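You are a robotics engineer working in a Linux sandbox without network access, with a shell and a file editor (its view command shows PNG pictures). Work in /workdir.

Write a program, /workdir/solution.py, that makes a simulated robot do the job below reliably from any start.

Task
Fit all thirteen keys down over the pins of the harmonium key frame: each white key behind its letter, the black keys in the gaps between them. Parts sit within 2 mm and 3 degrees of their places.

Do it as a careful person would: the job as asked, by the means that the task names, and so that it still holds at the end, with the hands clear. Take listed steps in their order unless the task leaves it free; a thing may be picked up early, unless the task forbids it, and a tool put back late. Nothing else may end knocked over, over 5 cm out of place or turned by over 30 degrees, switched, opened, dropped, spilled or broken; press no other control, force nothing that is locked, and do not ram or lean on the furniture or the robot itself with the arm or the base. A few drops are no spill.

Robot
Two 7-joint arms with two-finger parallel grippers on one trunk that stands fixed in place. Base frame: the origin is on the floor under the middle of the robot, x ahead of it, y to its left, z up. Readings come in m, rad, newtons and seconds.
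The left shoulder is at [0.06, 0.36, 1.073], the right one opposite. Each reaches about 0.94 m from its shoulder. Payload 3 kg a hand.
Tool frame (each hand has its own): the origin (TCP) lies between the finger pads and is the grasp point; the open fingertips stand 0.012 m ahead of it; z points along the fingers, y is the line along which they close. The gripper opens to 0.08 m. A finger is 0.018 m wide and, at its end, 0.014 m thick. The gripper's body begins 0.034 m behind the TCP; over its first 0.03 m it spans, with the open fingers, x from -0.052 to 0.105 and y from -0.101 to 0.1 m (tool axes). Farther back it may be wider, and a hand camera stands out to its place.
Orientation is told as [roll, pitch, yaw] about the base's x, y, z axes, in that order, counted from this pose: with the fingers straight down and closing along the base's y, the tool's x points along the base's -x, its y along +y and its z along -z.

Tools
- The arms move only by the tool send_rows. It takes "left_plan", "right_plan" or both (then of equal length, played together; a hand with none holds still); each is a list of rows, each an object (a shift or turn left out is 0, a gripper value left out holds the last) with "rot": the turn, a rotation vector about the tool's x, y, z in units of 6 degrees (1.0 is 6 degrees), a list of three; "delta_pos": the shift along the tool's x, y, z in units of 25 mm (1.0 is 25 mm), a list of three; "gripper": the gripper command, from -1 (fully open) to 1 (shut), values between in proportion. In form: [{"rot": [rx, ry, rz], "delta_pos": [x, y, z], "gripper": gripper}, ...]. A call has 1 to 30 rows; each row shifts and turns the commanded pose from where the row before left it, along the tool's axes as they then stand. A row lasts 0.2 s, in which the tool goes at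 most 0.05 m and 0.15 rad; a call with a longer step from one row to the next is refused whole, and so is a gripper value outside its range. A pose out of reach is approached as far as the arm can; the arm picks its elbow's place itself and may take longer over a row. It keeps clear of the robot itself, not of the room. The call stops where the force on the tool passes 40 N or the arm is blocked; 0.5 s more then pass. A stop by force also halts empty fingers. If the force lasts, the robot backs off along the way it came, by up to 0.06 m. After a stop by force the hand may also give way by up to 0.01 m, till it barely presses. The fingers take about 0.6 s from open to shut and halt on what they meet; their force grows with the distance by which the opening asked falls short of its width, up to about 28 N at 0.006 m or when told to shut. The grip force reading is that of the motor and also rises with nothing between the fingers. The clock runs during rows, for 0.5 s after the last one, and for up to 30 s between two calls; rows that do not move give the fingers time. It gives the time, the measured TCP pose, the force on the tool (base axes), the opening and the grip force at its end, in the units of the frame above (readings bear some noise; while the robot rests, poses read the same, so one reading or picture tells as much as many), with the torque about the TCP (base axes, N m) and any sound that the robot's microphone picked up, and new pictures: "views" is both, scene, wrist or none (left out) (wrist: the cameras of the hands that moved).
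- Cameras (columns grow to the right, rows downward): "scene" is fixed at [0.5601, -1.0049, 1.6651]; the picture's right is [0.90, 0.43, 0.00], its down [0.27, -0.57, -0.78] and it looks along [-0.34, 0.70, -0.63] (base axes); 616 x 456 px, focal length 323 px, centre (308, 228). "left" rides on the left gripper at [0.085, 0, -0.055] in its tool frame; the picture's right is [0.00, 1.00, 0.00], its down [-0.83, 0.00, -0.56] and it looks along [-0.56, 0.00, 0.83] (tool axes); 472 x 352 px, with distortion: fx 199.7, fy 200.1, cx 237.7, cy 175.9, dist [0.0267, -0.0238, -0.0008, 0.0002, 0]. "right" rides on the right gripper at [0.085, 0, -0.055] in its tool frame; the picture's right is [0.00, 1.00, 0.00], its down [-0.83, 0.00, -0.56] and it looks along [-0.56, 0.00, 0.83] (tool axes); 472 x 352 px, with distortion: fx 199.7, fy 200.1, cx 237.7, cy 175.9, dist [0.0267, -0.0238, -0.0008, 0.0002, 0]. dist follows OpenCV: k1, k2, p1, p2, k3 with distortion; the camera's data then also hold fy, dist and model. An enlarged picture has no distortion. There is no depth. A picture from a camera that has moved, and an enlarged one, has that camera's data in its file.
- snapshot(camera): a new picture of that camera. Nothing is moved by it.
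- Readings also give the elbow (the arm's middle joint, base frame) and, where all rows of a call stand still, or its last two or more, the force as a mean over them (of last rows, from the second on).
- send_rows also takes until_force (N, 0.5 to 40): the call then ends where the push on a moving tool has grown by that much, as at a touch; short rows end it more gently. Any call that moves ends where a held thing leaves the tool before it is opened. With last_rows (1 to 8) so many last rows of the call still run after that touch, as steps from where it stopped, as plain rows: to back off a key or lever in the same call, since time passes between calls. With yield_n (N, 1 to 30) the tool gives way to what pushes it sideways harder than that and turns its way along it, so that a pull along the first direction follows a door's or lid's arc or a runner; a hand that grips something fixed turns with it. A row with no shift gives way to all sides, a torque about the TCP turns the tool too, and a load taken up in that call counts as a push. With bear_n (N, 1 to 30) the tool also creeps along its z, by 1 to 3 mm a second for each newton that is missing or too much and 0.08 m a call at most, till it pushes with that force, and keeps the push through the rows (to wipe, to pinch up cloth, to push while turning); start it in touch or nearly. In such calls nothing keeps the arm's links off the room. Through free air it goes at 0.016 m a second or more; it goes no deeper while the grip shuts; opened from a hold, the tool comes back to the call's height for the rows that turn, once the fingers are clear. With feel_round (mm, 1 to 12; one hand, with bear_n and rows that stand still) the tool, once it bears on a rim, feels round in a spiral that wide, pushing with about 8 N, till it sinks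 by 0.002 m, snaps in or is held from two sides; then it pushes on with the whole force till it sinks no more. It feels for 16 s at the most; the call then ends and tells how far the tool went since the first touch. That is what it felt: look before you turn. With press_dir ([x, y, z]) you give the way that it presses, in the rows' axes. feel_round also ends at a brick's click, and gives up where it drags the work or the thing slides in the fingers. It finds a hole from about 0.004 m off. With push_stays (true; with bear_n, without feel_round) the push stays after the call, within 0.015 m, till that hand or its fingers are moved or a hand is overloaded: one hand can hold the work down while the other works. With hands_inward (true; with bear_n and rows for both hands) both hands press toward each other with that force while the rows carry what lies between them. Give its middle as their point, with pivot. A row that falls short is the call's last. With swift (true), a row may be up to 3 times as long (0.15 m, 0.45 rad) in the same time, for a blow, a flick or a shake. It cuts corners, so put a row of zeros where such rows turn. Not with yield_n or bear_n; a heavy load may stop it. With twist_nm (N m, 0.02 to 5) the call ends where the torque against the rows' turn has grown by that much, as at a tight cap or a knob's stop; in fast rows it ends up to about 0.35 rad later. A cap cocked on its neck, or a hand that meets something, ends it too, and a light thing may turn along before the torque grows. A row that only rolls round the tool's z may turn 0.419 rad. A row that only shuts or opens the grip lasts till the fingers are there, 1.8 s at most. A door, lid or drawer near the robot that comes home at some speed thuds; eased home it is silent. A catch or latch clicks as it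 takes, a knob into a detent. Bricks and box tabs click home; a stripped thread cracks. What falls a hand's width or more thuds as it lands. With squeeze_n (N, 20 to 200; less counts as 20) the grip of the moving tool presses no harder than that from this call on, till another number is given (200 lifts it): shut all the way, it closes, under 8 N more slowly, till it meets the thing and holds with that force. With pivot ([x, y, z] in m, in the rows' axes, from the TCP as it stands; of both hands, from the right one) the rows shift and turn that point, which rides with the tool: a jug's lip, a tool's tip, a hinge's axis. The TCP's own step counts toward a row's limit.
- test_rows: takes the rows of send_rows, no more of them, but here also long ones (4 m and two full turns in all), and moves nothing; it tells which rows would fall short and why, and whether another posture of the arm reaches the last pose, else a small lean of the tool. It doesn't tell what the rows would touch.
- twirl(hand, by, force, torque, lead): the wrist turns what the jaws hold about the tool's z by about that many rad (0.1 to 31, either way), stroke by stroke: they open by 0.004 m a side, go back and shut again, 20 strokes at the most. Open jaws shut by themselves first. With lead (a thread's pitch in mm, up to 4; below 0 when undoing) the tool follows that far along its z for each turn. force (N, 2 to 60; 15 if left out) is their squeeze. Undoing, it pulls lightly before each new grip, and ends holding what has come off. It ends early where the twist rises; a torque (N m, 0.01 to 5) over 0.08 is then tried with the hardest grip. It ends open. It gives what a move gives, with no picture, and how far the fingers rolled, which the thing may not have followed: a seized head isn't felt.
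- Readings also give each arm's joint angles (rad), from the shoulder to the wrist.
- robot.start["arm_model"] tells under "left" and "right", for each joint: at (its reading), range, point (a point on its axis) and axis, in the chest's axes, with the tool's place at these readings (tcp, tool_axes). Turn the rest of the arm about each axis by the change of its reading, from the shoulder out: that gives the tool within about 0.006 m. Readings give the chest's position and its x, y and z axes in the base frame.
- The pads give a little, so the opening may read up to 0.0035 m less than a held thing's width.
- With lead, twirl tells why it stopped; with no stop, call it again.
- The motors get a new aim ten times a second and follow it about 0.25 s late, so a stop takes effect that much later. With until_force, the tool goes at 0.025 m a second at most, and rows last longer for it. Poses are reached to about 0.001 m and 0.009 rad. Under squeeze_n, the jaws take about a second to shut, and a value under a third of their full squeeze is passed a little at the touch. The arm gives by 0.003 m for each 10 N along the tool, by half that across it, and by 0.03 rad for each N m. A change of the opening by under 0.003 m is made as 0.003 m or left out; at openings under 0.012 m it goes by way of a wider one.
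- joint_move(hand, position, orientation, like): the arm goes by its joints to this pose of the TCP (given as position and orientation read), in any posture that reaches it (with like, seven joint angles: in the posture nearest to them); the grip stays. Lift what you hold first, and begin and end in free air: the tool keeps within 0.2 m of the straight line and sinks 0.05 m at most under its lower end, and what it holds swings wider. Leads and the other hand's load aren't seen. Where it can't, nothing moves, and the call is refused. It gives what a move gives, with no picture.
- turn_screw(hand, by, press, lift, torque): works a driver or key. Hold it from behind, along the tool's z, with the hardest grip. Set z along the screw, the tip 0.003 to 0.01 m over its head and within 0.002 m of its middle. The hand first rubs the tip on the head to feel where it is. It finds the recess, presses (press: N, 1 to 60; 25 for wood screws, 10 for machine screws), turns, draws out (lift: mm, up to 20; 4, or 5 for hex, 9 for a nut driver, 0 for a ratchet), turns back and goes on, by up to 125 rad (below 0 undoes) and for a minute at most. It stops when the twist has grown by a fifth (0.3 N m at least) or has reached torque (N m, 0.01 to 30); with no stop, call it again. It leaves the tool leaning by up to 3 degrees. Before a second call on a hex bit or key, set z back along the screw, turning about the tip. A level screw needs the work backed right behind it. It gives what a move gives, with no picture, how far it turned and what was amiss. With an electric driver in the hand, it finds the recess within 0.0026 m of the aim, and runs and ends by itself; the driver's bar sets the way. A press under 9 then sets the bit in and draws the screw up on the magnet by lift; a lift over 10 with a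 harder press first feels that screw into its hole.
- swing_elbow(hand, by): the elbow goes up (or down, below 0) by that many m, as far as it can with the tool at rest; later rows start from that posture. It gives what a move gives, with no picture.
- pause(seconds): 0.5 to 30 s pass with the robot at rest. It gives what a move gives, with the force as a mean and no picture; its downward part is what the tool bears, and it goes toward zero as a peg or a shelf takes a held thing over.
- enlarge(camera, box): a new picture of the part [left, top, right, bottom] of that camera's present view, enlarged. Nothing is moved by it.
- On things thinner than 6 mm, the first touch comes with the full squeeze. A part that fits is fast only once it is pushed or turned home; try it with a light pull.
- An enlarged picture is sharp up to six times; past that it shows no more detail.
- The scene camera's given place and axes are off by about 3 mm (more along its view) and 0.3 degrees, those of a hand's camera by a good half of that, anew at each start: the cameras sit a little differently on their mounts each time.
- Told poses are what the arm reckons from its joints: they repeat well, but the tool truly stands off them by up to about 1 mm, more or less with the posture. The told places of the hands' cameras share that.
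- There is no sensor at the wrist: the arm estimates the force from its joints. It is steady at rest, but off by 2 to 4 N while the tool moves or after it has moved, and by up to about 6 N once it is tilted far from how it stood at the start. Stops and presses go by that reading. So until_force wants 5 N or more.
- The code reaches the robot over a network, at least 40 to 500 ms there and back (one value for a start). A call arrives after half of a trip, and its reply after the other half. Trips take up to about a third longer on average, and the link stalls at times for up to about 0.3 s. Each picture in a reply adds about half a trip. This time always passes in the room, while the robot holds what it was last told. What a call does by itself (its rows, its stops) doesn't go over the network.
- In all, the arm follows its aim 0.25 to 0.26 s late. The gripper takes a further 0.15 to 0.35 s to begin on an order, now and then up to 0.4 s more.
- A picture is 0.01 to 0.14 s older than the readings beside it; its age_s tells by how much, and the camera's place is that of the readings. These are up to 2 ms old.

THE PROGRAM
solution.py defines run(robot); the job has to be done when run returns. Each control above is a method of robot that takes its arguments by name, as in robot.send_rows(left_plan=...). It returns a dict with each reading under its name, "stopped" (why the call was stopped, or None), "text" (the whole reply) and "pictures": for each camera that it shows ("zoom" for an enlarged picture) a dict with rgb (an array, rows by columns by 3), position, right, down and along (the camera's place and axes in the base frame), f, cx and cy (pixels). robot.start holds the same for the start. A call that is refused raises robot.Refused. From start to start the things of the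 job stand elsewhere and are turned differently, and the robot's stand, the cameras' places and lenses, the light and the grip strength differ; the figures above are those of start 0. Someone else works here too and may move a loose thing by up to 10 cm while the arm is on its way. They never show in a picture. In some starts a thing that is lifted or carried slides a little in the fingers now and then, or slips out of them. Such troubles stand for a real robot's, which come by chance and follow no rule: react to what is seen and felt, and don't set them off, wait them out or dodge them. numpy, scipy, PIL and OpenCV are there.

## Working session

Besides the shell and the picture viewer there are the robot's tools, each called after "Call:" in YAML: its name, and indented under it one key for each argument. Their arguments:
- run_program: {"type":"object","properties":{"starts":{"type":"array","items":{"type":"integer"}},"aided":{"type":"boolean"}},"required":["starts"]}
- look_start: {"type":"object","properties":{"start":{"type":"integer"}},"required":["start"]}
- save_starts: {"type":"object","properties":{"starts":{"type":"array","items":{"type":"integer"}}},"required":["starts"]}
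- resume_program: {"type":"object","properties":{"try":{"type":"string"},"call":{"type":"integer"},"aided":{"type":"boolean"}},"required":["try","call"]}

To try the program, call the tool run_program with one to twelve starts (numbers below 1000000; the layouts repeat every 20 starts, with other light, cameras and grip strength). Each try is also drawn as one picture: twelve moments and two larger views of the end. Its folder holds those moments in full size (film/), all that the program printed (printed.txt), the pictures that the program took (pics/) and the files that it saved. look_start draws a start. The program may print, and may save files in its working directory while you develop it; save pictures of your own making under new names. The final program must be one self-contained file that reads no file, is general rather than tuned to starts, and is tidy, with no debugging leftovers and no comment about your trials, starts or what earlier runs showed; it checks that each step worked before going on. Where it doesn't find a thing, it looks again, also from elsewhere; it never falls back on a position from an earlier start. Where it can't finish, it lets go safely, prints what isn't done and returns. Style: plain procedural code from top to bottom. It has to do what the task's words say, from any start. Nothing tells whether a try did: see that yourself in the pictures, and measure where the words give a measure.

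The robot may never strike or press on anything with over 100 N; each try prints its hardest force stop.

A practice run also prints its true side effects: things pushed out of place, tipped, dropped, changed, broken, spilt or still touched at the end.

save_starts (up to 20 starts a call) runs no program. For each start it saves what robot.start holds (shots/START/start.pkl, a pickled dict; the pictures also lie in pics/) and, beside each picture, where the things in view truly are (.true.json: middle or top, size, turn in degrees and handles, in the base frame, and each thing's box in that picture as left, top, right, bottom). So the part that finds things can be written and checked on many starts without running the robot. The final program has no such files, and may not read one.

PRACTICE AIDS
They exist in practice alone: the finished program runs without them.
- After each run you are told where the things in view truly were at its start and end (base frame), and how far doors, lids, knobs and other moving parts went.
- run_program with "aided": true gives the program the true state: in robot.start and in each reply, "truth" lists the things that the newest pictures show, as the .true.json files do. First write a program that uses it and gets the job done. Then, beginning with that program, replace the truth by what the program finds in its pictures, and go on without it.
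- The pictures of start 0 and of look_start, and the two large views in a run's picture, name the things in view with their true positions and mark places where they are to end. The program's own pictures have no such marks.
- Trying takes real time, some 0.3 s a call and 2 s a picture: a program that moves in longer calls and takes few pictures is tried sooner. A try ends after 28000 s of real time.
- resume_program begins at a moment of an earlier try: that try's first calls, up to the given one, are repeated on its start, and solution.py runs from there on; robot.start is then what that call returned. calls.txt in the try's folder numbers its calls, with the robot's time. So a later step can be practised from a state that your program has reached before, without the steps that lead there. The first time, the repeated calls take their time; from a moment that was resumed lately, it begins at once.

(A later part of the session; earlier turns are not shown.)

Call:
run_program:
  starts: [210,211,212,213,214,215,216,217,218,219,220,221]

```text
start 210: the program ran to its end; ended at 699 s after 288 calls; force stops 0; side effects: none; picture: runs/025_start210/film.png
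truly, at the start (base frame, m): harmonium key frame middle [0.683, 0.045, 0.826], turned -88.0 degrees; white low c key middle [0.66, -0.196, 0.81], turned -87.0 degrees; black key middle [0.732, 0.238, 0.816], turned -97.0 degrees; white d key middle [0.655, -0.347, 0.81], turned -84.0 degrees; black key middle [0.691, -0.157, 0.816], turned -90.0 degrees; white e key middle [0.775, 0.404, 0.81], turned -86.0 degrees; white f key middle [0.727, 0.53, 0.81], turned -108.0 degrees; black key middle [0.726, 0.462, 0.816], turned -93.0 degrees; white g key middle [0.654, 0.193, 0.81], turned -92.0 degrees; black key middle [0.715, -0.302, 0.816], turned -90.0 degrees; white a key middle [0.682, -0.107, 0.81], turned -89.0 degrees; black key middle [0.731, 0.338, 0.816], turned -81.0 degrees; white b key middle [0.643, -0.246, 0.81], turned -93.0 degrees; white high c key middle [0.683, 0.283, 0.81], turned -90.0 degrees; music box lid middle [0.917, 0.095, 0.882], turned to -0.0 degrees (shut 0.0, open 100.0); plant jug middle [0.884, -0.085, 0.86], turned 0.0 degrees
truly, at the end (base frame, m): harmonium key frame middle [0.683, 0.045, 0.826], turned -88.0 degrees; white low c key middle [0.687, 0.128, 0.837], turned -88.0 degrees; black key middle [0.713, 0.12, 0.843], turned -88.0 degrees; white d key middle [0.688, 0.105, 0.837], turned -88.0 degrees; black key middle [0.718, -0.004, 0.843], turned -88.0 degrees; white e key middle [0.689, 0.081, 0.837], turned -88.0 degrees; white f key middle [0.69, 0.058, 0.837], turned -88.0 degrees; black key middle [0.716, 0.051, 0.843], turned -88.0 degrees; white g key middle [0.691, 0.034, 0.837], turned -88.0 degrees; black key middle [0.717, 0.023, 0.843], turned -88.0 degrees; white a key middle [0.692, 0.01, 0.837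], turned -88.0 degrees; black key middle [0.714, 0.091, 0.843], turned -88.0 degrees; white b key middle [0.693, -0.013, 0.837], turned -88.0 degrees; white high c key middle [0.694, -0.037, 0.837], turned -88.0 degrees
truly, parts that move: music box lid turns from 0 (shut) to 100 (open) degrees: -0 at the start, -0 to -0 on the way, -0 at the end; lighter trigger slides from 0 (shut) to 3 (open) mm: -0 at the start, -0 to -0 on the way, -0 at the end; typewriter stop key slides from 0 (shut) to 12 (open) mm: -0 at the start, -0 to -0 on the way, -0 at the end; typewriter space bar slides from 0 (shut) to 10 (open) mm: -0 at the start, -0 to -0 on the way, -0 at the end; typewriter M key slides from 0 (shut) to 12 (open) mm: -0 at the start, -0 to -0 on the way, -0 at the end; music box crank turns from 0 (shut) to 360 (open) degrees: -0 at the start, -0 to -0 on the way, -0 at the end; typewriter C key slides from 0 (shut) to 12 (open) mm: -0 at the start, -0 to -0 on the way, -0 at the end; typewriter B key slides from 0 (shut) to 12 (open) mm: -0 at the start, -0 to -0 on the way, -0 at the end
All thirteen keys are fitted.

start 211: the program ran to its end; ended at 671 s after 312 calls; force stops 0; side effects: none; picture: runs/025_start211/film.png
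truly, at the start (base frame, m): harmonium key frame middle [0.675, -0.103, 0.826], turned -88.0 degrees; white low c key middle [0.695, -0.348, 0.81], turned -89.0 degrees; black key middle [0.69, 0.105, 0.816], turned -93.0 degrees; white d key middle [0.643, -0.532, 0.81], turned -80.0 degrees; black key middle [0.693, -0.295, 0.816], turned -101.0 degrees; white e key middle [0.637, 0.235, 0.81], turned -92.0 degrees; white f key middle [0.74, 0.361, 0.81], turned -109.0 degrees; black key middle [0.654, 0.281, 0.816], turned -96.0 degrees; white g key middle [0.701, 0.058, 0.81], turned -87.0 degrees; black key middle [0.701, -0.456, 0.816], turned -93.0 degrees; white a key middle [0.702, -0.246, 0.81], turned -92.0 degrees; black key middle [0.696, 0.197, 0.816], turned -90.0 degrees; white b key middle [0.639, -0.402, 0.81], turned -93.0 degrees; white high c key middle [0.658, 0.154, 0.81], turned -84.0 degrees; typewriter stop key middle [0.932, 0.208, 0.848], slid to -0.0 (shut 0.0, open 0.012); music box lid middle [0.917, -0.055, 0.882], turned to -0.0 degrees (shut 0.0, open 100.0)
truly, at the end (base frame, m): harmonium key frame middle [0.675, -0.103, 0.826], turned -88.0 degrees; white low c key middle [0.68, -0.02, 0.837], turned -88.0 degrees; black key middle [0.705, -0.028, 0.843], turned -88.0 degrees; white d key middle [0.681, -0.044, 0.837], turned -88.0 degrees; black key middle [0.71, -0.152, 0.843], turned -88.0 degrees; white e key middle [0.682, -0.067, 0.837], turned -88.0 degrees; white f key middle [0.683, -0.091, 0.837], turned -88.0 degrees; black key middle [0.708, -0.098, 0.843], turned -88.0 degrees; white g key middle [0.683, -0.114, 0.837], turned -88.0 degrees; black key middle [0.709, -0.125, 0.843], turned -88.0 degrees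; white a key middle [0.684, -0.137, 0.837], turned -88.0 degrees; black key middle [0.706, -0.057, 0.843], turned -88.0 degrees; white b key middle [0.685, -0.161, 0.837], turned -88.0 degrees; white high c key middle [0.686, -0.184, 0.837], turned -88.0 degrees; lighter trigger middle [0.825, -0.402, 0.83], slid to -0.0 (shut 0.0, open 0.003)
truly, parts that move: typewriter stop key slides from 0 (shut) to 12 (open) mm: -0 at the start, -0 to -0 on the way, -0 at the end; music box lid turns from 0 (shut) to 100 (open) degrees: -0 at the start, -0 to -0 on the way, -0 at the end; lighter trigger slides from 0 (shut) to 3 (open) mm: -0 at the start, -0 to -0 on the way, -0 at the end; typewriter comma key slides from 0 (shut) to 12 (open) mm: -0 at the start, -0 to -0 on the way, -0 at the end; typewriter space bar slides from 0 (shut) to 10 (open) mm: -0 at the start, -0 to -0 on the way, -0 at the end; typewriter M key slides from 0 (shut) to 12 (open) mm: -0 at the start, -0 to -0 on the way, -0 at the end; music box crank turns from 0 (shut) to 360 (open) degrees: -0 at the start, -0 to -0 on the way, -0 at the end; typewriter C key slides from 0 (shut) to 12 (open) mm: -0 at the start, -0 to -0 on the way, -0 at the end
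All thirteen keys are fitted.

start 212: the program ran to its end; ended at 626 s after 294 calls; force stops 0; side effects: none; picture: runs/025_start212/film.png
truly, at the start (base frame, m): harmonium key frame middle [0.719, -0.05, 0.826], turned -90.0 degrees; white low c key middle [0.726, -0.298, 0.81], turned -90.0 degrees; black key middle [0.743, 0.149, 0.816], turned -85.0 degrees; white d key middle [0.719, -0.454, 0.81], turned -95.0 degrees; black key middle [0.66, -0.249, 0.816], turned -78.0 degrees; white e key middle [0.714, 0.284, 0.81], turned -92.0 degrees; white f key middle [0.82, 0.396, 0.81], turned -86.0 degrees; black key middle [0.696, 0.339, 0.816], turned -85.0 degrees; white g key middle [0.784, 0.104, 0.81], turned -88.0 degrees; black key middle [0.735, -0.391, 0.816], turned -93.0 degrees; white a key middle [0.714, -0.199, 0.81], turned -90.0 degrees; black key middle [0.746, 0.247, 0.816], turned -90.0 degrees; white b key middle [0.728, -0.345, 0.81], turned -88.0 degrees; white high c key middle [0.753, 0.208, 0.81], turned -94.0 degrees
truly, at the end (base frame, m): harmonium key frame middle [0.719, -0.05, 0.826], turned -90.0 degrees; white low c key middle [0.727, 0.032, 0.837], turned -90.0 degrees; black key middle [0.752, 0.023, 0.843], turned -90.0 degrees; white d key middle [0.727, 0.009, 0.837], turned -90.0 degrees; black key middle [0.753, -0.074, 0.843], turned -90.0 degrees; white e key middle [0.728, -0.015, 0.837], turned -90.0 degrees; white f key middle [0.727, -0.038, 0.837], turned -90.0 degrees; black key middle [0.752, -0.005, 0.843], turned -90.0 degrees; white g key middle [0.727, -0.062, 0.837], turned -90.0 degrees; black key middle [0.753, -0.046, 0.843], turned -90.0 degrees; white a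 key middle [0.728, -0.085, 0.837], turned -90.0 degrees; black key middle [0.746, 0.245, 0.806], turned 103.0 degrees; white b key middle [0.727, -0.108, 0.837], turned -90.0 degrees; white high c key middle [0.72, 0.201, 0.81], turned -90.0 degrees
truly, parts that move: music box lid turns from 0 (shut) to 100 (open) degrees: -0 at the start, -0 to -0 on the way, -0 at the end; lighter trigger slides from 0 (shut) to 3 (open) mm: -0 at the start, -0 to -0 on the way, -0 at the end; typewriter stop key slides from 0 (shut) to 12 (open) mm: -0 at the start, -0 to -0 on the way, -0 at the end; typewriter comma key slides from 0 (shut) to 12 (open) mm: -0 at the start, -0 to -0 on the way, -0 at the end; typewriter space bar slides from 0 (shut) to 10 (open) mm: -0 at the start, -0 to -0 on the way, -0 at the end; typewriter M key slides from 0 (shut) to 12 (open) mm: -0 at the start, -0 to -0 on the way, -0 at the end; typewriter X key slides from 0 (shut) to 12 (open) mm: -0 at the start, -0 to -0 on the way, -0 at the end; music box crank turns from 0 (shut) to 360 (open) degrees: -0 at the start, -0 to -0 on the way, -0 at the end
Not fitted: high C, A#

start 213: the program ran to its end; ended at 544 s after 258 calls; force stops 0; side effects: none; picture: runs/025_start213/film.png
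truly, at the start (base frame, m): harmonium key frame middle [0.639, -0.049, 0.826], turned -85.0 degrees; white low c key middle [0.638, -0.305, 0.81], turned -89.0 degrees; black key middle [0.656, 0.155, 0.816], turned -92.0 degrees; white d key middle [0.602, -0.461, 0.81], turned -95.0 degrees; black key middle [0.637, -0.264, 0.816], turned -87.0 degrees; white e key middle [0.648, 0.294, 0.81], turned -89.0 degrees; white f key middle [0.604, 0.424, 0.81], turned -95.0 degrees; black key middle [0.742, 0.358, 0.816], turned -90.0 degrees; white g key middle [0.585, 0.105, 0.81], turned -88.0 degrees; black key middle [0.587, -0.406, 0.816], turned -89.0 degrees; white a key middle [0.622, -0.21, 0.81], turned -93.0 degrees; black key middle [0.632, 0.24, 0.816], turned -89.0 degrees; white b key middle [0.595, -0.347, 0.81], turned -90.0 degrees; white high c key middle [0.66, 0.202, 0.81], turned -88.0 degrees; lighter trigger middle [0.775, -0.352, 0.83], slid to -0.0 (shut 0.0, open 0.003); long gas lighter middle [0.775, -0.384, 0.812], turned -90.0 degrees
truly, at the end (base frame, m): harmonium key frame middle [0.639, -0.049, 0.826], turned -85.0 degrees; white low c key middle [0.639, 0.034, 0.837], turned -85.0 degrees; black key middle [0.665, 0.027, 0.843], turned -85.0 degrees; white d key middle [0.642, 0.011, 0.837], turned -85.0 degrees; black key middle [0.677, -0.096, 0.843], turned -85.0 degrees; white e key middle [0.644, -0.013, 0.837], turned -85.0 degrees; white f key middle [0.646, -0.036, 0.837], turned -85.0 degrees; black key middle [0.672, -0.041, 0.843], turned -85.0 degrees; white g key middle [0.648, -0.059, 0.837], turned -85.0 degrees; black key middle [0.675, -0.069, 0.843], turned -85.0 degrees; white a key middle [0.65, -0.083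, 0.837], turned -85.0 degrees; black key middle [0.668, -0.002, 0.843], turned -85.0 degrees; white b key middle [0.652, -0.107, 0.837], turned -85.0 degrees; white high c key middle [0.655, -0.129, 0.837], turned -85.0 degrees; lighter trigger middle [0.775, -0.352, 0.83], slid to -0.0 (shut 0.0, open 0.003); long gas lighter middle [0.775, -0.384, 0.812], turned -90.0 degrees
truly, parts that move: lighter trigger slides from 0 (shut) to 3 (open) mm: -0 at the start, -0 to -0 on the way, -0 at the end; music box lid turns from 0 (shut) to 100 (open) degrees: -0 at the start, -0 to -0 on the way, -0 at the end; typewriter stop key slides from 0 (shut) to 12 (open) mm: -0 at the start, -0 to -0 on the way, -0 at the end; typewriter comma key slides from 0 (shut) to 12 (open) mm: -0 at the start, -0 to -0 on the way, -0 at the end; typewriter space bar slides from 0 (shut) to 10 (open) mm: -0 at the start, -0 to -0 on the way, -0 at the end; typewriter M key slides from 0 (shut) to 12 (open) mm: -0 at the start, -0 to -0 on the way, -0 at the end; music box crank turns from 0 (shut) to 360 (open) degrees: -0 at the start, -0 to -0 on the way, -0 at the end; typewriter C key slides from 0 (shut) to 12 (open) mm: -0 at the start, -0 to -0 on the way, -0 at the end
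All thirteen keys are fitted.

start 214: the program ran to its end; ended at 669 s after 289 calls; force stops 0; side effects: none; picture: runs/025_start214/film.png
truly, at the start (base frame, m): harmonium key frame middle [0.689, -0.006, 0.826], turned -90.0 degrees; white low c key middle [0.676, -0.248, 0.81], turned -90.0 degrees; black key middle [0.747, 0.212, 0.816], turned -96.0 degrees; white d key middle [0.669, -0.403, 0.81], turned -84.0 degrees; black key middle [0.713, -0.189, 0.816], turned -96.0 degrees; white e key middle [0.676, 0.346, 0.81], turned -89.0 degrees; white f key middle [0.684, 0.458, 0.81], turned -83.0 degrees; black key middle [0.683, 0.396, 0.816], turned -103.0 degrees; white g key middle [0.746, 0.152, 0.81], turned -91.0 degrees; black key middle [0.685, -0.352, 0.816], turned -89.0 degrees; white a key middle [0.666, -0.145, 0.81], turned -89.0 degrees; black key middle [0.682, 0.309, 0.816], turned 89.0 degrees; white b key middle [0.644, -0.304, 0.81], turned -97.0 degrees; white high c key middle [0.662, 0.265, 0.81], turned -93.0 degrees; lighter trigger middle [0.825, -0.302, 0.83], slid to -0.0 (shut 0.0, open 0.003); long gas lighter middle [0.825, -0.334, 0.812], turned -90.0 degrees
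truly, at the end (base frame, m): harmonium key frame middle [0.689, -0.006, 0.826], turned -90.0 degrees; white low c key middle [0.696, 0.076, 0.837], turned -90.0 degrees; black key middle [0.721, 0.067, 0.843], turned -89.0 degrees; white d key middle [0.696, 0.053, 0.837], turned -90.0 degrees; black key middle [0.722, -0.057, 0.843], turned -90.0 degrees; white e key middle [0.697, 0.03, 0.837], turned -90.0 degrees; white f key middle [0.697, 0.006, 0.837], turned -90.0 degrees; black key middle [0.722, 0.038, 0.843], turned -90.0 degrees; white g key middle [0.697, -0.017, 0.837], turned -90.0 degrees; black key middle [0.722, -0.029, 0.843], turned -90.0 degrees; white a key middle [0.697, -0.041, 0.837], turned -90.0 degrees; black key middle [0.722, -0.002, 0.843], turned -90.0 degrees; white b key middle [0.697, -0.065, 0.837], turned -90.0 degrees; white high c key middle [0.697, -0.088, 0.837], turned -90.0 degrees
truly, parts that move: lighter trigger slides from 0 (shut) to 3 (open) mm: -0 at the start, -0 to -0 on the way, -0 at the end; music box lid turns from 0 (shut) to 100 (open) degrees: -0 at the start, -0 to -0 on the way, -0 at the end; typewriter stop key slides from 0 (shut) to 12 (open) mm: -0 at the start, -0 to -0 on the way, -0 at the end; typewriter space bar slides from 0 (shut) to 10 (open) mm: -0 at the start, -0 to -0 on the way, -0 at the end; typewriter M key slides from 0 (shut) to 12 (open) mm: -0 at the start, -0 to -0 on the way, -0 at the end; music box crank turns from 0 (shut) to 360 (open) degrees: -0 at the start, -0 to -0 on the way, -0 at the end; typewriter comma key slides from 0 (shut) to 12 (open) mm: -0 at the start, -0 to -0 on the way, -0 at the end; typewriter C key slides from 0 (shut) to 12 (open) mm: -0 at the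 start, -0 to -0 on the way, -0 at the end
All thirteen keys are fitted.

start 215: the program ran to its end; ended at 756 s after 292 calls; force stops 0; side effects: none; picture: runs/025_start215/film.png
truly, at the start (base frame, m): harmonium key frame middle [0.607, 0.053, 0.826], turned -90.0 degrees; white low c key middle [0.61, -0.187, 0.81], turned -89.0 degrees; black key middle [0.59, 0.243, 0.816], turned -89.0 degrees; white d key middle [0.594, -0.364, 0.81], turned -87.0 degrees; black key middle [0.667, -0.15, 0.816], turned -91.0 degrees; white e key middle [0.69, 0.401, 0.81], turned -90.0 degrees; white f key middle [0.604, 0.482, 0.81], turned -88.0 degrees; black key middle [0.652, 0.439, 0.816], turned -94.0 degrees; white g key middle [0.648, 0.198, 0.81], turned -84.0 degrees; black key middle [0.62, -0.318, 0.816], turned -95.0 degrees; white a key middle [0.598, -0.102, 0.81], turned -95.0 degrees; black key middle [0.636, 0.351, 0.816], turned -88.0 degrees; white b key middle [0.638, -0.25, 0.81], turned -93.0 degrees; white high c key middle [0.695, 0.296, 0.81], turned -94.0 degrees; lighter trigger middle [0.775, -0.252, 0.83], slid to -0.0 (shut 0.0, open 0.003); long gas lighter middle [0.775, -0.284, 0.812], turned -90.0 degrees
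truly, at the end (base frame, m): harmonium key frame middle [0.607, 0.053, 0.826], turned -90.0 degrees; white low c key middle [0.615, 0.135, 0.837], turned -89.0 degrees; black key middle [0.64, 0.126, 0.843], turned -90.0 degrees; white d key middle [0.615, 0.112, 0.837], turned -90.0 degrees; black key middle [0.641, 0.002, 0.843], turned -90.0 degrees; white e key middle [0.615, 0.088, 0.837], turned -90.0 degrees; white f key middle [0.616, 0.064, 0.837], turned -90.0 degrees; black key middle [0.64, 0.056, 0.843], turned -90.0 degrees; white g key middle [0.615, 0.041, 0.837], turned -90.0 degrees; black key middle [0.641, 0.029, 0.843], turned -90.0 degrees; white a key middle [0.616, 0.017, 0.837], turned -90.0 degrees; black key middle [0.64, 0.097, 0.843], turned -90.0 degrees; white b key middle [0.615, -0.006, 0.837], turned -90.0 degrees; white high c key middle [0.616, -0.03, 0.837], turned -90.0 degrees
truly, parts that move: lighter trigger slides from 0 (shut) to 3 (open) mm: -0 at the start, -0 to -0 on the way, -0 at the end; music box lid turns from 0 (shut) to 100 (open) degrees: -0 at the start, -0 to -0 on the way, -0 at the end; typewriter stop key slides from 0 (shut) to 12 (open) mm: -0 at the start, -0 to -0 on the way, -0 at the end; typewriter comma key slides from 0 (shut) to 12 (open) mm: -0 at the start, -0 to -0 on the way, -0 at the end; typewriter space bar slides from 0 (shut) to 10 (open) mm: -0 at the start, -0 to -0 on the way, -0 at the end; typewriter M key slides from 0 (shut) to 12 (open) mm: -0 at the start, -0 to -0 on the way, -0 at the end; music box crank turns from 0 (shut) to 360 (open) degrees: -0 at the start, -0 to -0 on the way, -0 at the end; typewriter B key slides from 0 (shut) to 12 (open) mm: -0 at the start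, -0 to -0 on the way, -0 at the end
All thirteen keys are fitted.

start 216: the program ran to its end; ended at 1851 s after 583 calls; force stops 0; side effects: none; picture: runs/025_start216/film.png
truly, at the start (base frame, m): harmonium key frame middle [0.616, -0.007, 0.826], turned -88.0 degrees; white low c key middle [0.601, -0.243, 0.81], turned -94.0 degrees; black key middle [0.69, 0.193, 0.816], turned -90.0 degrees; white d key middle [0.621, -0.399, 0.81], turned -87.0 degrees; black key middle [0.617, -0.198, 0.816], turned -93.0 degrees; white e key middle [0.63, 0.34, 0.81], turned -87.0 degrees; white f key middle [0.705, 0.46, 0.81], turned -90.0 degrees; black key middle [0.581, 0.424, 0.816], turned -92.0 degrees; white g key middle [0.61, 0.147, 0.81], turned -97.0 degrees; black key middle [0.661, -0.349, 0.816], turned -90.0 degrees; white a key middle [0.646, -0.15, 0.81], turned 93.0 degrees; black key middle [0.69, 0.293, 0.816], turned -85.0 degrees; white b key middle [0.61, -0.307, 0.81], turned -87.0 degrees; white high c key middle [0.587, 0.246, 0.81], turned -94.0 degrees; music box lid middle [0.867, 0.045, 0.882], turned to -0.0 degrees (shut 0.0, open 100.0); typewriter stop key middle [0.882, 0.308, 0.848], slid to -0.0 (shut 0.0, open 0.012)
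truly, at the end (base frame, m): harmonium key frame middle [0.616, -0.007, 0.826], turned -88.0 degrees; white low c key middle [0.622, 0.076, 0.837], turned -88.0 degrees; black key middle [0.647, 0.067, 0.843], turned -88.0 degrees; white d key middle [0.623, 0.052, 0.837], turned -88.0 degrees; black key middle [0.604, -0.223, 0.806], turned 108.0 degrees; white e key middle [0.623, 0.028, 0.837], turned -89.0 degrees; white f key middle [0.624, 0.005, 0.837], turned -88.0 degrees; black key middle [0.581, 0.424, 0.816], turned -92.0 degrees; white g key middle [0.624, -0.019, 0.837], turned -88.0 degrees; black key middle [0.65, -0.003, 0.843], turned -88.0 degrees; white a key middle [0.647, -0.172, 0.81], turned 99.0 degrees; black key middle [0.648, 0.038, 0.843], turned -88.0 degrees; white b key middle [0.626, -0.066, 0.837], turned -89.0 degrees; white high c key middle [0.627, -0.089, 0.837], turned -88.0 degrees; lighter trigger middle [0.775, -0.302, 0.83], slid to -0.0 (shut 0.0, open 0.003); long gas lighter middle [0.775, -0.334, 0.812], turned -90.0 degrees
truly, parts that move: music box lid turns from 0 (shut) to 100 (open) degrees: -0 at the start, -0 to -0 on the way, -0 at the end; typewriter stop key slides from 0 (shut) to 12 (open) mm: -0 at the start, -0 to -0 on the way, -0 at the end; lighter trigger slides from 0 (shut) to 3 (open) mm: -0 at the start, -0 to -0 on the way, -0 at the end; typewriter space bar slides from 0 (shut) to 10 (open) mm: -0 at the start, -0 to -0 on the way, -0 at the end; typewriter M key slides from 0 (shut) to 12 (open) mm: -0 at the start, -0 to -0 on the way, -0 at the end; music box crank turns from 0 (shut) to 360 (open) degrees: -0 at the start, -0 to -0 on the way, -0 at the end; typewriter comma key slides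 from 0 (shut) to 12 (open) mm: -0 at the start, -0 to -0 on the way, -0 at the end; typewriter C key slides from 0 (shut) to 12 (open) mm: -0 at the start, -0 to -0 on the way, -0 at the end
Not fitted: A, G#, A#

start 217: the program ran to its end; ended at 568 s after 259 calls; force stops 0; side effects: none; picture: runs/025_start217/film.png
truly, at the start (base frame, m): harmonium key frame middle [0.61, -0.049, 0.826], turned -88.0 degrees; white low c key middle [0.611, -0.299, 0.81], turned -86.0 degrees; black key middle [0.673, 0.149, 0.816], turned -92.0 degrees; white d key middle [0.613, -0.454, 0.81], turned -86.0 degrees; black key middle [0.649, -0.251, 0.816], turned -91.0 degrees; white e key middle [0.702, 0.299, 0.81], turned -86.0 degrees; white f key middle [0.651, 0.442, 0.81], turned -61.0 degrees; black key middle [0.626, 0.359, 0.816], turned -89.0 degrees; white g key middle [0.632, 0.098, 0.81], turned -86.0 degrees; black key middle [0.608, -0.409, 0.816], turned -95.0 degrees; white a key middle [0.585, -0.202, 0.81], turned -83.0 degrees; black key middle [0.647, 0.247, 0.816], turned -90.0 degrees; white b key middle [0.604, -0.353, 0.81], turned -95.0 degrees; white high c key middle [0.673, 0.203, 0.81], turned -96.0 degrees; music box lid middle [0.867, -0.005, 0.882], turned to -0.0 degrees (shut 0.0, open 100.0); walnut music box middle [0.87, -0.005, 0.837], turned -90.0 degrees
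truly, at the end (base frame, m): harmonium key frame middle [0.61, -0.049, 0.826], turned -88.0 degrees; white low c key middle [0.615, 0.033, 0.837], turned -87.0 degrees; black key middle [0.64, 0.025, 0.843], turned -87.0 degrees; white d key middle [0.615, 0.009, 0.837], turned -88.0 degrees; black key middle [0.646, -0.099, 0.843], turned -88.0 degrees; white e key middle [0.617, -0.014, 0.837], turned -88.0 degrees; white f key middle [0.618, -0.038, 0.837], turned -88.0 degrees; black key middle [0.644, -0.044, 0.843], turned -88.0 degrees; white g key middle [0.619, -0.061, 0.837], turned -88.0 degrees; black key middle [0.645, -0.071, 0.843], turned -88.0 degrees; white a key middle [0.62, -0.084, 0.837], turned -87.0 degrees; black key middle [0.641, -0.004, 0.843], turned -87.0 degrees; white b key middle [0.621, -0.108, 0.837], turned -87.0 degrees; white high c key middle [0.622, -0.132, 0.837], turned -88.0 degrees; lighter trigger middle [0.775, -0.352, 0.83], slid to -0.0 (shut 0.0, open 0.003); long gas lighter middle [0.775, -0.384, 0.812], turned -90.0 degrees
truly, parts that move: music box lid turns from 0 (shut) to 100 (open) degrees: -0 at the start, -0 to -0 on the way, -0 at the end; lighter trigger slides from 0 (shut) to 3 (open) mm: -0 at the start, -0 to -0 on the way, -0 at the end; typewriter stop key slides from 0 (shut) to 12 (open) mm: -0 at the start, -0 to -0 on the way, -0 at the end; typewriter comma key slides from 0 (shut) to 12 (open) mm: -0 at the start, -0 to -0 on the way, -0 at the end; typewriter space bar slides from 0 (shut) to 10 (open) mm: -0 at the start, -0 to -0 on the way, -0 at the end; typewriter M key slides from 0 (shut) to 12 (open) mm: -0 at the start, -0 to -0 on the way, -0 at the end; music box crank turns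 from 0 (shut) to 360 (open) degrees: -0 at the start, -0 to -0 on the way, -0 at the end; typewriter V key slides from 0 (shut) to 12 (open) mm: -0 at the start, -0 to -0 on the way, -0 at the end
All thirteen keys are fitted.

start 218: the program ran to its end; ended at 836 s after 357 calls; force stops 0; side effects: none; picture: runs/025_start218/film.png
truly, at the start (base frame, m): harmonium key frame middle [0.634, -0.101, 0.826], turned -91.0 degrees; white low c key middle [0.632, -0.342, 0.81], turned -88.0 degrees; black key middle [0.628, 0.091, 0.816], turned -86.0 degrees; white d key middle [0.591, -0.503, 0.81], turned -83.0 degrees; black key middle [0.649, -0.301, 0.816], turned -91.0 degrees; white e key middle [0.633, 0.24, 0.81], turned -89.0 degrees; white f key middle [0.693, 0.374, 0.81], turned -112.0 degrees; black key middle [0.597, 0.291, 0.816], turned -94.0 degrees; white g key middle [0.588, 0.038, 0.81], turned -90.0 degrees; black key middle [0.662, -0.445, 0.816], turned -91.0 degrees; white a key middle [0.649, -0.26, 0.81], turned -86.0 degrees; black key middle [0.663, 0.195, 0.816], turned -89.0 degrees; white b key middle [0.599, -0.395, 0.81], turned -94.0 degrees; white high c key middle [0.617, 0.151, 0.81], turned -94.0 degrees
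truly, at the end (base frame, m): harmonium key frame middle [0.634, -0.101, 0.826], turned -91.0 degrees; white low c key middle [0.643, -0.019, 0.837], turned -91.0 degrees; black key middle [0.668, -0.029, 0.843], turned -91.0 degrees; white d key middle [0.643, -0.043, 0.837], turned -91.0 degrees; black key middle [0.666, -0.153, 0.843], turned -91.0 degrees; white e key middle [0.642, -0.066, 0.837], turned -91.0 degrees; white f key middle [0.641, -0.09, 0.837], turned -91.0 degrees; black key middle [0.667, -0.098, 0.843], turned -91.0 degrees; white g key middle [0.641, -0.113, 0.837], turned -91.0 degrees; black key middle [0.666, -0.126, 0.843], turned -91.0 degrees; white a key middle [0.64, -0.137, 0.837], turned -91.0 degrees; black key middle [0.668, -0.058, 0.843], turned -91.0 degrees; white b key middle [0.64, -0.16, 0.837], turned -91.0 degrees; white high c key middle [0.64, -0.184, 0.837], turned -91.0 degrees; lighter trigger middle [0.775, -0.402, 0.83], slid to -0.0 (shut 0.0, open 0.003); long gas lighter middle [0.775, -0.434, 0.812], turned -90.0 degrees
truly, parts that move: lighter trigger slides from 0 (shut) to 3 (open) mm: -0 at the start, -0 to -0 on the way, -0 at the end; music box lid turns from 0 (shut) to 100 (open) degrees: -0 at the start, -0 to -0 on the way, -0 at the end; typewriter stop key slides from 0 (shut) to 12 (open) mm: -0 at the start, -0 to -0 on the way, -0 at the end; typewriter comma key slides from 0 (shut) to 12 (open) mm: -0 at the start, -0 to -0 on the way, -0 at the end; typewriter space bar slides from 0 (shut) to 10 (open) mm: -0 at the start, -0 to -0 on the way, -0 at the end; typewriter M key slides from 0 (shut) to 12 (open) mm: -0 at the start, -0 to -0 on the way, -0 at the end; music box crank turns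 from 0 (shut) to 360 (open) degrees: -0 at the start, -0 to -0 on the way, -0 at the end; typewriter C key slides from 0 (shut) to 12 (open) mm: -0 at the start, -0 to -0 on the way, -0 at the end
All thirteen keys are fitted.

start 219: the program ran to its end; ended at 644 s after 298 calls; force stops 0; side effects: none; picture: runs/025_start219/film.png
truly, at the start (base frame, m): harmonium key frame middle [0.679, -0.152, 0.826], turned -94.0 degrees; white low c key middle [0.692, -0.414, 0.81], turned -89.0 degrees; black key middle [0.682, 0.046, 0.816], turned -88.0 degrees; white d key middle [0.692, -0.549, 0.81], turned -95.0 degrees; black key middle [0.723, -0.362, 0.816], turned -100.0 degrees; white e key middle [0.717, 0.189, 0.81], turned -90.0 degrees; white f key middle [0.735, 0.289, 0.81], turned -89.0 degrees; black key middle [0.673, 0.247, 0.816], turned -95.0 degrees; white g key middle [0.74, 0.008, 0.81], turned -91.0 degrees; black key middle [0.701, -0.503, 0.816], turned -93.0 degrees; white a key middle [0.668, -0.316, 0.81], turned -90.0 degrees; black key middle [0.696, 0.147, 0.816], turned -90.0 degrees; white b key middle [0.637, -0.465, 0.81], turned -91.0 degrees; white high c key middle [0.65, 0.105, 0.81], turned -86.0 degrees; music box lid middle [0.917, -0.105, 0.882], turned to -0.0 degrees (shut 0.0, open 100.0); walnut music box middle [0.92, -0.105, 0.837], turned -90.0 degrees
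truly, at the end (base frame, m): harmonium key frame middle [0.679, -0.152, 0.826], turned -94.0 degrees; white low c key middle [0.693, -0.07, 0.837], turned -95.0 degrees; black key middle [0.717, -0.081, 0.843], turned -94.0 degrees; white d key middle [0.691, -0.093, 0.837], turned -94.0 degrees; black key middle [0.708, -0.205, 0.843], turned -94.0 degrees; white e key middle [0.689, -0.117, 0.837], turned -95.0 degrees; white f key middle [0.688, -0.14, 0.837], turned -94.0 degrees; black key middle [0.712, -0.15, 0.843], turned -94.0 degrees; white g key middle [0.686, -0.164, 0.837], turned -95.0 degrees; black key middle [0.71, -0.178, 0.843], turned -94.0 degrees; white a key middle [0.684, -0.188, 0.837], turned -94.0 degrees; black key middle [0.714, -0.11, 0.843], turned -94.0 degrees; white b key middle [0.682, -0.211, 0.837], turned -95.0 degrees; white high c key middle [0.681, -0.234, 0.837], turned -94.0 degrees; lighter trigger middle [0.825, -0.452, 0.83], slid to -0.0 (shut 0.0, open 0.003)
truly, parts that move: music box lid turns from 0 (shut) to 100 (open) degrees: -0 at the start, -0 to -0 on the way, -0 at the end; lighter trigger slides from 0 (shut) to 3 (open) mm: -0 at the start, -0 to -0 on the way, -0 at the end; typewriter stop key slides from 0 (shut) to 12 (open) mm: -0 at the start, -0 to -0 on the way, -0 at the end; typewriter comma key slides from 0 (shut) to 12 (open) mm: -0 at the start, -0 to -0 on the way, -0 at the end; typewriter space bar slides from 0 (shut) to 10 (open) mm: -0 at the start, -0 to -0 on the way, -0 at the end; typewriter M key slides from 0 (shut) to 12 (open) mm: -0 at the start, -0 to -0 on the way, -0 at the end; music box crank turns from 0 (shut) to 360 (open) degrees: -0 at the start, -0 to -0 on the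 way, -0 at the end; typewriter V key slides from 0 (shut) to 12 (open) mm: -0 at the start, -0 to -0 on the way, -0 at the end
All thirteen keys are fitted.

start 220: the program ran to its end; ended at 564 s after 287 calls; force stops 0; side effects: none; picture: runs/025_start220/film.png
truly, at the start (base frame, m): harmonium key frame middle [0.598, -0.044, 0.826], turned -92.0 degrees; white low c key middle [0.626, -0.298, 0.81], turned -90.0 degrees; black key middle [0.713, 0.147, 0.816], turned -92.0 degrees; white d key middle [0.591, -0.456, 0.81], turned -90.0 degrees; black key middle [0.649, -0.251, 0.816], turned -91.0 degrees; white e key middle [0.637, 0.309, 0.81], turned -89.0 degrees; white f key middle [0.697, 0.408, 0.81], turned -77.0 degrees; black key middle [0.645, 0.344, 0.816], turned -90.0 degrees; white g key middle [0.612, 0.106, 0.81], turned -90.0 degrees; black key middle [0.587, -0.394, 0.816], turned -102.0 degrees; white a key middle [0.602, -0.203, 0.81], turned -94.0 degrees; black key middle [0.639, 0.245, 0.816], turned -75.0 degrees; white b key middle [0.627, -0.341, 0.81], turned -90.0 degrees; white high c key middle [0.666, 0.186, 0.81], turned -92.0 degrees; typewriter stop key middle [0.882, 0.258, 0.848], slid to -0.0 (shut 0.0, open 0.012); music box lid middle [0.867, -0.005, 0.882], turned to -0.0 degrees (shut 0.0, open 100.0)
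truly, at the end (base frame, m): harmonium key frame middle [0.598, -0.044, 0.826], turned -92.0 degrees; white low c key middle [0.609, 0.038, 0.837], turned -92.0 degrees; black key middle [0.633, 0.0, 0.843], turned -91.0 degrees; white d key middle [0.607, 0.015, 0.837], turned -92.0 degrees; black key middle [0.629, -0.095, 0.843], turned -92.0 degrees; white e key middle [0.608, -0.009, 0.837], turned -92.0 degrees; white f key middle [0.607, -0.032, 0.837], turned -92.0 degrees; black key middle [0.631, -0.041, 0.843], turned -91.0 degrees; white g key middle [0.606, -0.055, 0.837], turned -92.0 degrees; black key middle [0.631, -0.068, 0.843], turned -91.0 degrees; white a key middle [0.605, -0.079, 0.837], turned -92.0 degrees; black key middle [0.634, 0.028, 0.843], turned -92.0 degrees; white b key middle [0.604, -0.102, 0.837], turned -92.0 degrees; white high c key middle [0.604, -0.126, 0.837], turned -91.0 degrees; lighter trigger middle [0.775, -0.352, 0.83], slid to -0.0 (shut 0.0, open 0.003); long gas lighter middle [0.775, -0.384, 0.812], turned -90.0 degrees
truly, parts that move: typewriter stop key slides from 0 (shut) to 12 (open) mm: -0 at the start, -0 to -0 on the way, -0 at the end; music box lid turns from 0 (shut) to 100 (open) degrees: -0 at the start, -0 to -0 on the way, -0 at the end; lighter trigger slides from 0 (shut) to 3 (open) mm: -0 at the start, -0 to -0 on the way, -0 at the end; typewriter comma key slides from 0 (shut) to 12 (open) mm: -0 at the start, -0 to -0 on the way, -0 at the end; typewriter space bar slides from 0 (shut) to 10 (open) mm: -0 at the start, -0 to -0 on the way, -0 at the end; typewriter M key slides from 0 (shut) to 12 (open) mm: -0 at the start, -0 to -0 on the way, -0 at the end; music box crank turns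 from 0 (shut) to 360 (open) degrees: -0 at the start, -0 to -0 on the way, -0 at the end; typewriter C key slides from 0 (shut) to 12 (open) mm: -0 at the start, -0 to -0 on the way, -0 at the end
All thirteen keys are fitted.

start 221: the program ran to its end; ended at 614 s after 261 calls; force stops 0; side effects: none; picture: runs/025_start221/film.png
truly, at the start (base frame, m): harmonium key frame middle [0.603, 0.006, 0.826], turned -86.0 degrees; white low c key middle [0.614, -0.243, 0.81], turned -94.0 degrees; black key middle [0.651, 0.199, 0.816], turned -90.0 degrees; white d key middle [0.597, -0.424, 0.81], turned -93.0 degrees; black key middle [0.649, -0.201, 0.816], turned -91.0 degrees; white e key middle [0.675, 0.352, 0.81], turned -94.0 degrees; white f key middle [0.703, 0.443, 0.81], turned -92.0 degrees; black key middle [0.62, 0.403, 0.816], turned -91.0 degrees; white g key middle [0.681, 0.153, 0.81], turned -92.0 degrees; black key middle [0.645, -0.37, 0.816], turned -89.0 degrees; white a key middle [0.628, -0.155, 0.81], turned -92.0 degrees; black key middle [0.644, 0.302, 0.816], turned -89.0 degrees; white b key middle [0.646, -0.301, 0.81], turned -95.0 degrees; white high c key middle [0.614, 0.243, 0.81], turned -91.0 degrees; music box lid middle [0.867, 0.045, 0.882], turned to -0.0 degrees (shut 0.0, open 100.0); typewriter stop key middle [0.882, 0.308, 0.848], slid to -0.0 (shut 0.0, open 0.012)
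truly, at the end (base frame, m): harmonium key frame middle [0.603, 0.006, 0.826], turned -86.0 degrees; white low c key middle [0.605, 0.088, 0.837], turned -86.0 degrees; black key middle [0.631, 0.082, 0.843], turned -86.0 degrees; white d key middle [0.608, 0.065, 0.837], turned -86.0 degrees; black key middle [0.641, -0.042, 0.843], turned -86.0 degrees; white e key middle [0.608, 0.042, 0.837], turned -86.0 degrees; white f key middle [0.61, 0.018, 0.837], turned -86.0 degrees; black key middle [0.636, 0.012, 0.843], turned -86.0 degrees; white g key middle [0.612, -0.005, 0.837], turned -86.0 degrees; black key middle [0.638, -0.015, 0.843], turned -86.0 degrees; white a key middle [0.614, -0.029, 0.837], turned -86.0 degrees; black key middle [0.633, 0.052, 0.843], turned -86.0 degrees; white b key middle [0.615, -0.052, 0.837], turned -86.0 degrees; white high c key middle [0.617, -0.075, 0.837], turned -86.0 degrees; lighter trigger middle [0.775, -0.302, 0.83], slid to -0.0 (shut 0.0, open 0.003)
truly, parts that move: music box lid turns from 0 (shut) to 100 (open) degrees: -0 at the start, -0 to -0 on the way, -0 at the end; typewriter stop key slides from 0 (shut) to 12 (open) mm: -0 at the start, -0 to -0 on the way, -0 at the end; lighter trigger slides from 0 (shut) to 3 (open) mm: -0 at the start, -0 to -0 on the way, -0 at the end; typewriter comma key slides from 0 (shut) to 12 (open) mm: -0 at the start, -0 to -0 on the way, -0 at the end; typewriter space bar slides from 0 (shut) to 10 (open) mm: -0 at the start, -0 to -0 on the way, -0 at the end; typewriter M key slides from 0 (shut) to 12 (open) mm: -0 at the start, -0 to -0 on the way, -0 at the end; music box crank turns from 0 (shut) to 360 (open) degrees: -0 at the start, -0 to -0 on the way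, -0 at the end; typewriter V key slides from 0 (shut) to 12 (open) mm: -0 at the start, -0 to -0 on the way, -0 at the end
All thirteen keys are fitted.
```

```bash
cd /workdir && ls && wc -l src/*.py && cat build.sh && cat src/g_main.py
```

```text
__pycache__
ba0.py
base.py
build.sh
cal.py
cal2.py
collect.py
dev.py
dropfits.pkl
drops.pkl
drops.py
ed.py
fall.py
fallcases.pkl
final_025.py
fitlib.py
kin.py
mont.py
pics
proto.py
proto_log.py
runs
shots
showdbg.py
solution.py
src
src_011
src_014
src_018
src_019
src_020
src_021
src_022
src_025
start0
stats.py
summ.py
t1.py
t10.py
t11.py
t12.py
t13.py
t14.py
t15.py
t16.py
t17.py
t18.py
t19.py
t2.py
t20.py
t21.py
t22.py
t23.py
t24.py
t25.py
t26.py
t3.py
t4.py
t5.py
t6.py
t7.py
t8.py
t9.py
tap.py
tr.py
v
vis.py
x1.py
x2.py
x3.py
x4.py
x5.py
x6.py
x7.py
x8.py
  259 src/a_geometry.py
  140 src/b_vision.py
  167 src/c_detect.py
  140 src/d_robot.py
  197 src/e_map.py
  381 src/f_handle.py
  173 src/g_main.py
 1457 total
#!/bin/bash
cd /workdir
if [ "$1" = final ]; then cat src/*.py | grep -v '# DEV$' > solution.py; else cat src/*.py tap.py $1 > solution.py; fi
python3 -m py_compile solution.py && wc -l solution.py
# ---------------------------------------------------------------- the job

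ROOM = 12 * MM
MOST_STEPS = 60


def open_slots(job):
    """The slots that may be filled now.  A black key waits till the fingers are done with the white ones near it."""
    empty = [slot for slot in SLOT_Y if slot not in job.fitted]
    return [slot for slot in empty if job.tries[slot] < PATIENCE and
            (slot in WHITES or all(abs(SLOT_Y[slot] - SLOT_Y[other]) > 33 for other in empty if other in WHITES))]


def pinned_by(job, key):
    """A loose key that rests on this one, or None."""
    above = np.vstack([spine(key) + (0, 0, height) for height in (0.015, 0.025)])
    return next((other for other in job.loose
                 if other is not key and distances(above, other.pose, key_boxes(other.kind)).min() < 0), None)


def nearest_hand(job, *poses):
    return min(job.hands, key=lambda hand: max(stretch(hand, pose @ shift(0.1)) for pose in poses))


def lay_step(job, key, suits):
    """The step that takes a key to a bare place that suits, or None if it is hemmed in or there is no such place."""
    hand = nearest_hand(job, key.pose)
    place, gap = free_place(job, key, lambda place: stretch(hand, place) < REACH - 0.02 and suits(hand, place))
    spots = grip_spots(key, hand, [key.pose, place @ lying(key.kind, 0)], anywhere=True) if gap > ROOM else []
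    trouble = key.failures + key.moves
    if not spots or trouble >= PATIENCE or norm(place[:2, 3] - middle_of(key)[:2]) < 0.015 or pinned_by(job, key):
        return None
    if hemmed_in(job, key, spots) and not plan_drag(job, key, spots):
        return None
    return SimpleNamespace(key=key, hand=hand, spots=spots, slot=None, place=place, cost=2.0 + trouble)


def next_step(job, key, slot):
    """What to do next to get a key to a slot, or None.

    Where no hand reaches both, the key is laid down between the hands first.  A key
    that is hemmed in is drawn out by an end, or else the key in its way is moved.
    One that has dropped onto its pins is only checked: that step has no spots to grip.
    """
    def shared(hand, place):
        return stretch(other_hand(job, hand), place) < REACH - 0.02

    def outlying(hand, place):
        return stretch(other_hand(job, hand), place) > REACH + 0.02

    def any_place(hand, place):
        return True

    target = seat(job, slot)
    hand = nearest_hand(job, key.pose, target)
    spots = grip_spots(key, hand, [key.pose, target], anywhere=leaning(key))
    if pinned_by(job, key):
        return lay_step(job, pinned_by(job, key), any_place)
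    if on_its_pins(job, slot, key.pose, 0.011) and key.failures < 2:
        return SimpleNamespace(key=key, hand=hand, spots=[], slot=slot, place=None, cost=0.0)
    if not any(grip_spots(key, hand, [target]) for hand in job.hands):
        return None
    if not spots:
        between = [other for other in job.loose if other is not key
                   and max(stretch(hand, other.pose @ shift(0.1)) for hand in job.hands) < REACH + 0.02]
        steps = (lay_step(job, *option) for option in [(key, shared), *((other, outlying) for other in between)])
        return next(filter(None, steps), None)
    step = SimpleNamespace(key=key, hand=hand, spots=spots, slot=slot, place=None,
                           cost=max(stretch(hand, end) for end in (key.pose, target)))
    if key.failures < 3 and not leaning(key) and not hemmed_in(job, key, spots):
        return step
    step.cost += 3
    beside = [other for other in job.loose
              if other is not key and distances(spine(other), key.pose, key_boxes(key.kind)).min() < 0.03]
    return next(filter(None, (lay_step(job, other, any_place) for other in [key, *beside])), step)


def choose(job):
    """The easiest next step, or None.

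    A key that lies on the frame goes first, then the white ones, beside fitted ones where they can.
    """
    options = []
    for key, slot in itertools.product(job.loose, open_slots(job)):
        step = next_step(job, key, slot) if kind_for(slot) == key.kind and key.failures < PATIENCE else None
        if step:
            apart = bool(job.fitted) and all(abs(SLOT_Y[slot] - SLOT_Y[other]) > 24 for other in job.fitted)
            trouble = max(0, key.failures + job.tries[slot] - 2) + bool(quarters_rolled(key.pose))
            way = norm(key.pose[:3, 3] - seat(job, slot)[:3, 3])
            rank = 10 * (slot not in WHITES) - 20 * over_frame(job, middle_of(key))
            options.append((rank + step.cost + 0.2 * way + 1.5 * apart + 2 * trouble, step))
    return min(options, key=lambda option: option[0])[1] if options else None


def carry_out(job, step):
    """Take a key and lay it down, or set it upright and fit it; tells whether all went as planned."""
    key, hand = step.key, step.hand
    print('STEP', key.kind, step.slot, hand.name, None if step.place is None else np.round(step.place[:2, 3], 3), 'q', quarters_rolled(key.pose), 't', hand.reply['time'])  # DEV
    if not step.spots:
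        return check_fitted(job, hand, key, step.slot)
    if not pick(job, hand, key, step.spots):
        return False
    if step.slot is None:
        if not put_down(job, hand, key, step.place):
            return False
        key.failures, key.moves = 0, key.moves + 1
        job.loose.append(key)
        return True
    if not leaning(key):
        while quarters_rolled(key.pose) and turn_over(job, hand, key, step.spots):
            pass
        if not quarters_rolled(key.pose) and insert(job, hand, key, step.slot):
            return True
    if hand.held is not None:
        job.tries[step.slot] += 1
        put_down(job, hand, key, free_place(job, key, lambda place: stretch(hand, place) < REACH - 0.04)[0])
    return False


def take_stock(job, step):
    """After a step that failed, find the frame and the keys anew; tells whether the frame was found."""
    place = middle_of(step.key)
    step.key.failures += 1
    job.failed.append((step.key.kind, place))
    park(step.hand)
    if not find_frame(job):
        return False
    examine(job, place)
    survey(job, rounds=1)
    if step.key.kind in missing(job) and over_frame(job, place):
        examine(job, place + (0.02, 0, 0), least_quality=0.55)
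    return True


def get_ready(job):
    """Park both hands, the one with the shorter way first, and calibrate their cameras."""
    for hand in sorted(job.hands, key=lambda hand: norm(hand.aim[:3, 3] - hand.park[:3, 3])):
        for ahead in (0.0, -0.08, 0.08):
            travel(hand, shift(ahead) @ hand.park, hand.park[2, 3], opening=0.08, rest=2, look=True)
            if calibrate(hand):
                break
        hand.posture = joints(hand)


def fit_keys(job):
    """Take step after step till all keys are in or there is nothing more to try."""
    for _ in range(MOST_STEPS):
        step = choose(job)
        if step is None:
            survey(job, rounds=4)
            step = choose(job)
        if step is None:
            return
        if not carry_out(job, step) and not take_stock(job, step):
            return


def run(robot):
    job = SimpleNamespace(hands=[make_hand(robot, "left"), make_hand(robot, "right")], frame=None,
                          loose=[], fitted={}, lain=[], failed=[], tries=Counter())
    try:
        get_ready(job)
        if find_frame(job):
            fit_keys(job)
    except robot.Refused as refusal:
        print("The robot refused a call:", refusal)
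    for hand in job.hands:
        if hand.held is not None:
            lower(hand, raised(hand.aim, bench(job) - hand.aim[2, 3]))
            let_go(hand, width(hand) + 0.008)
        park(hand)
    undone = [slot for slot in SLOT_Y if slot not in job.fitted]
    print("Not fitted: " + ", ".join(undone) if undone else "All thirteen keys are fitted.")
```

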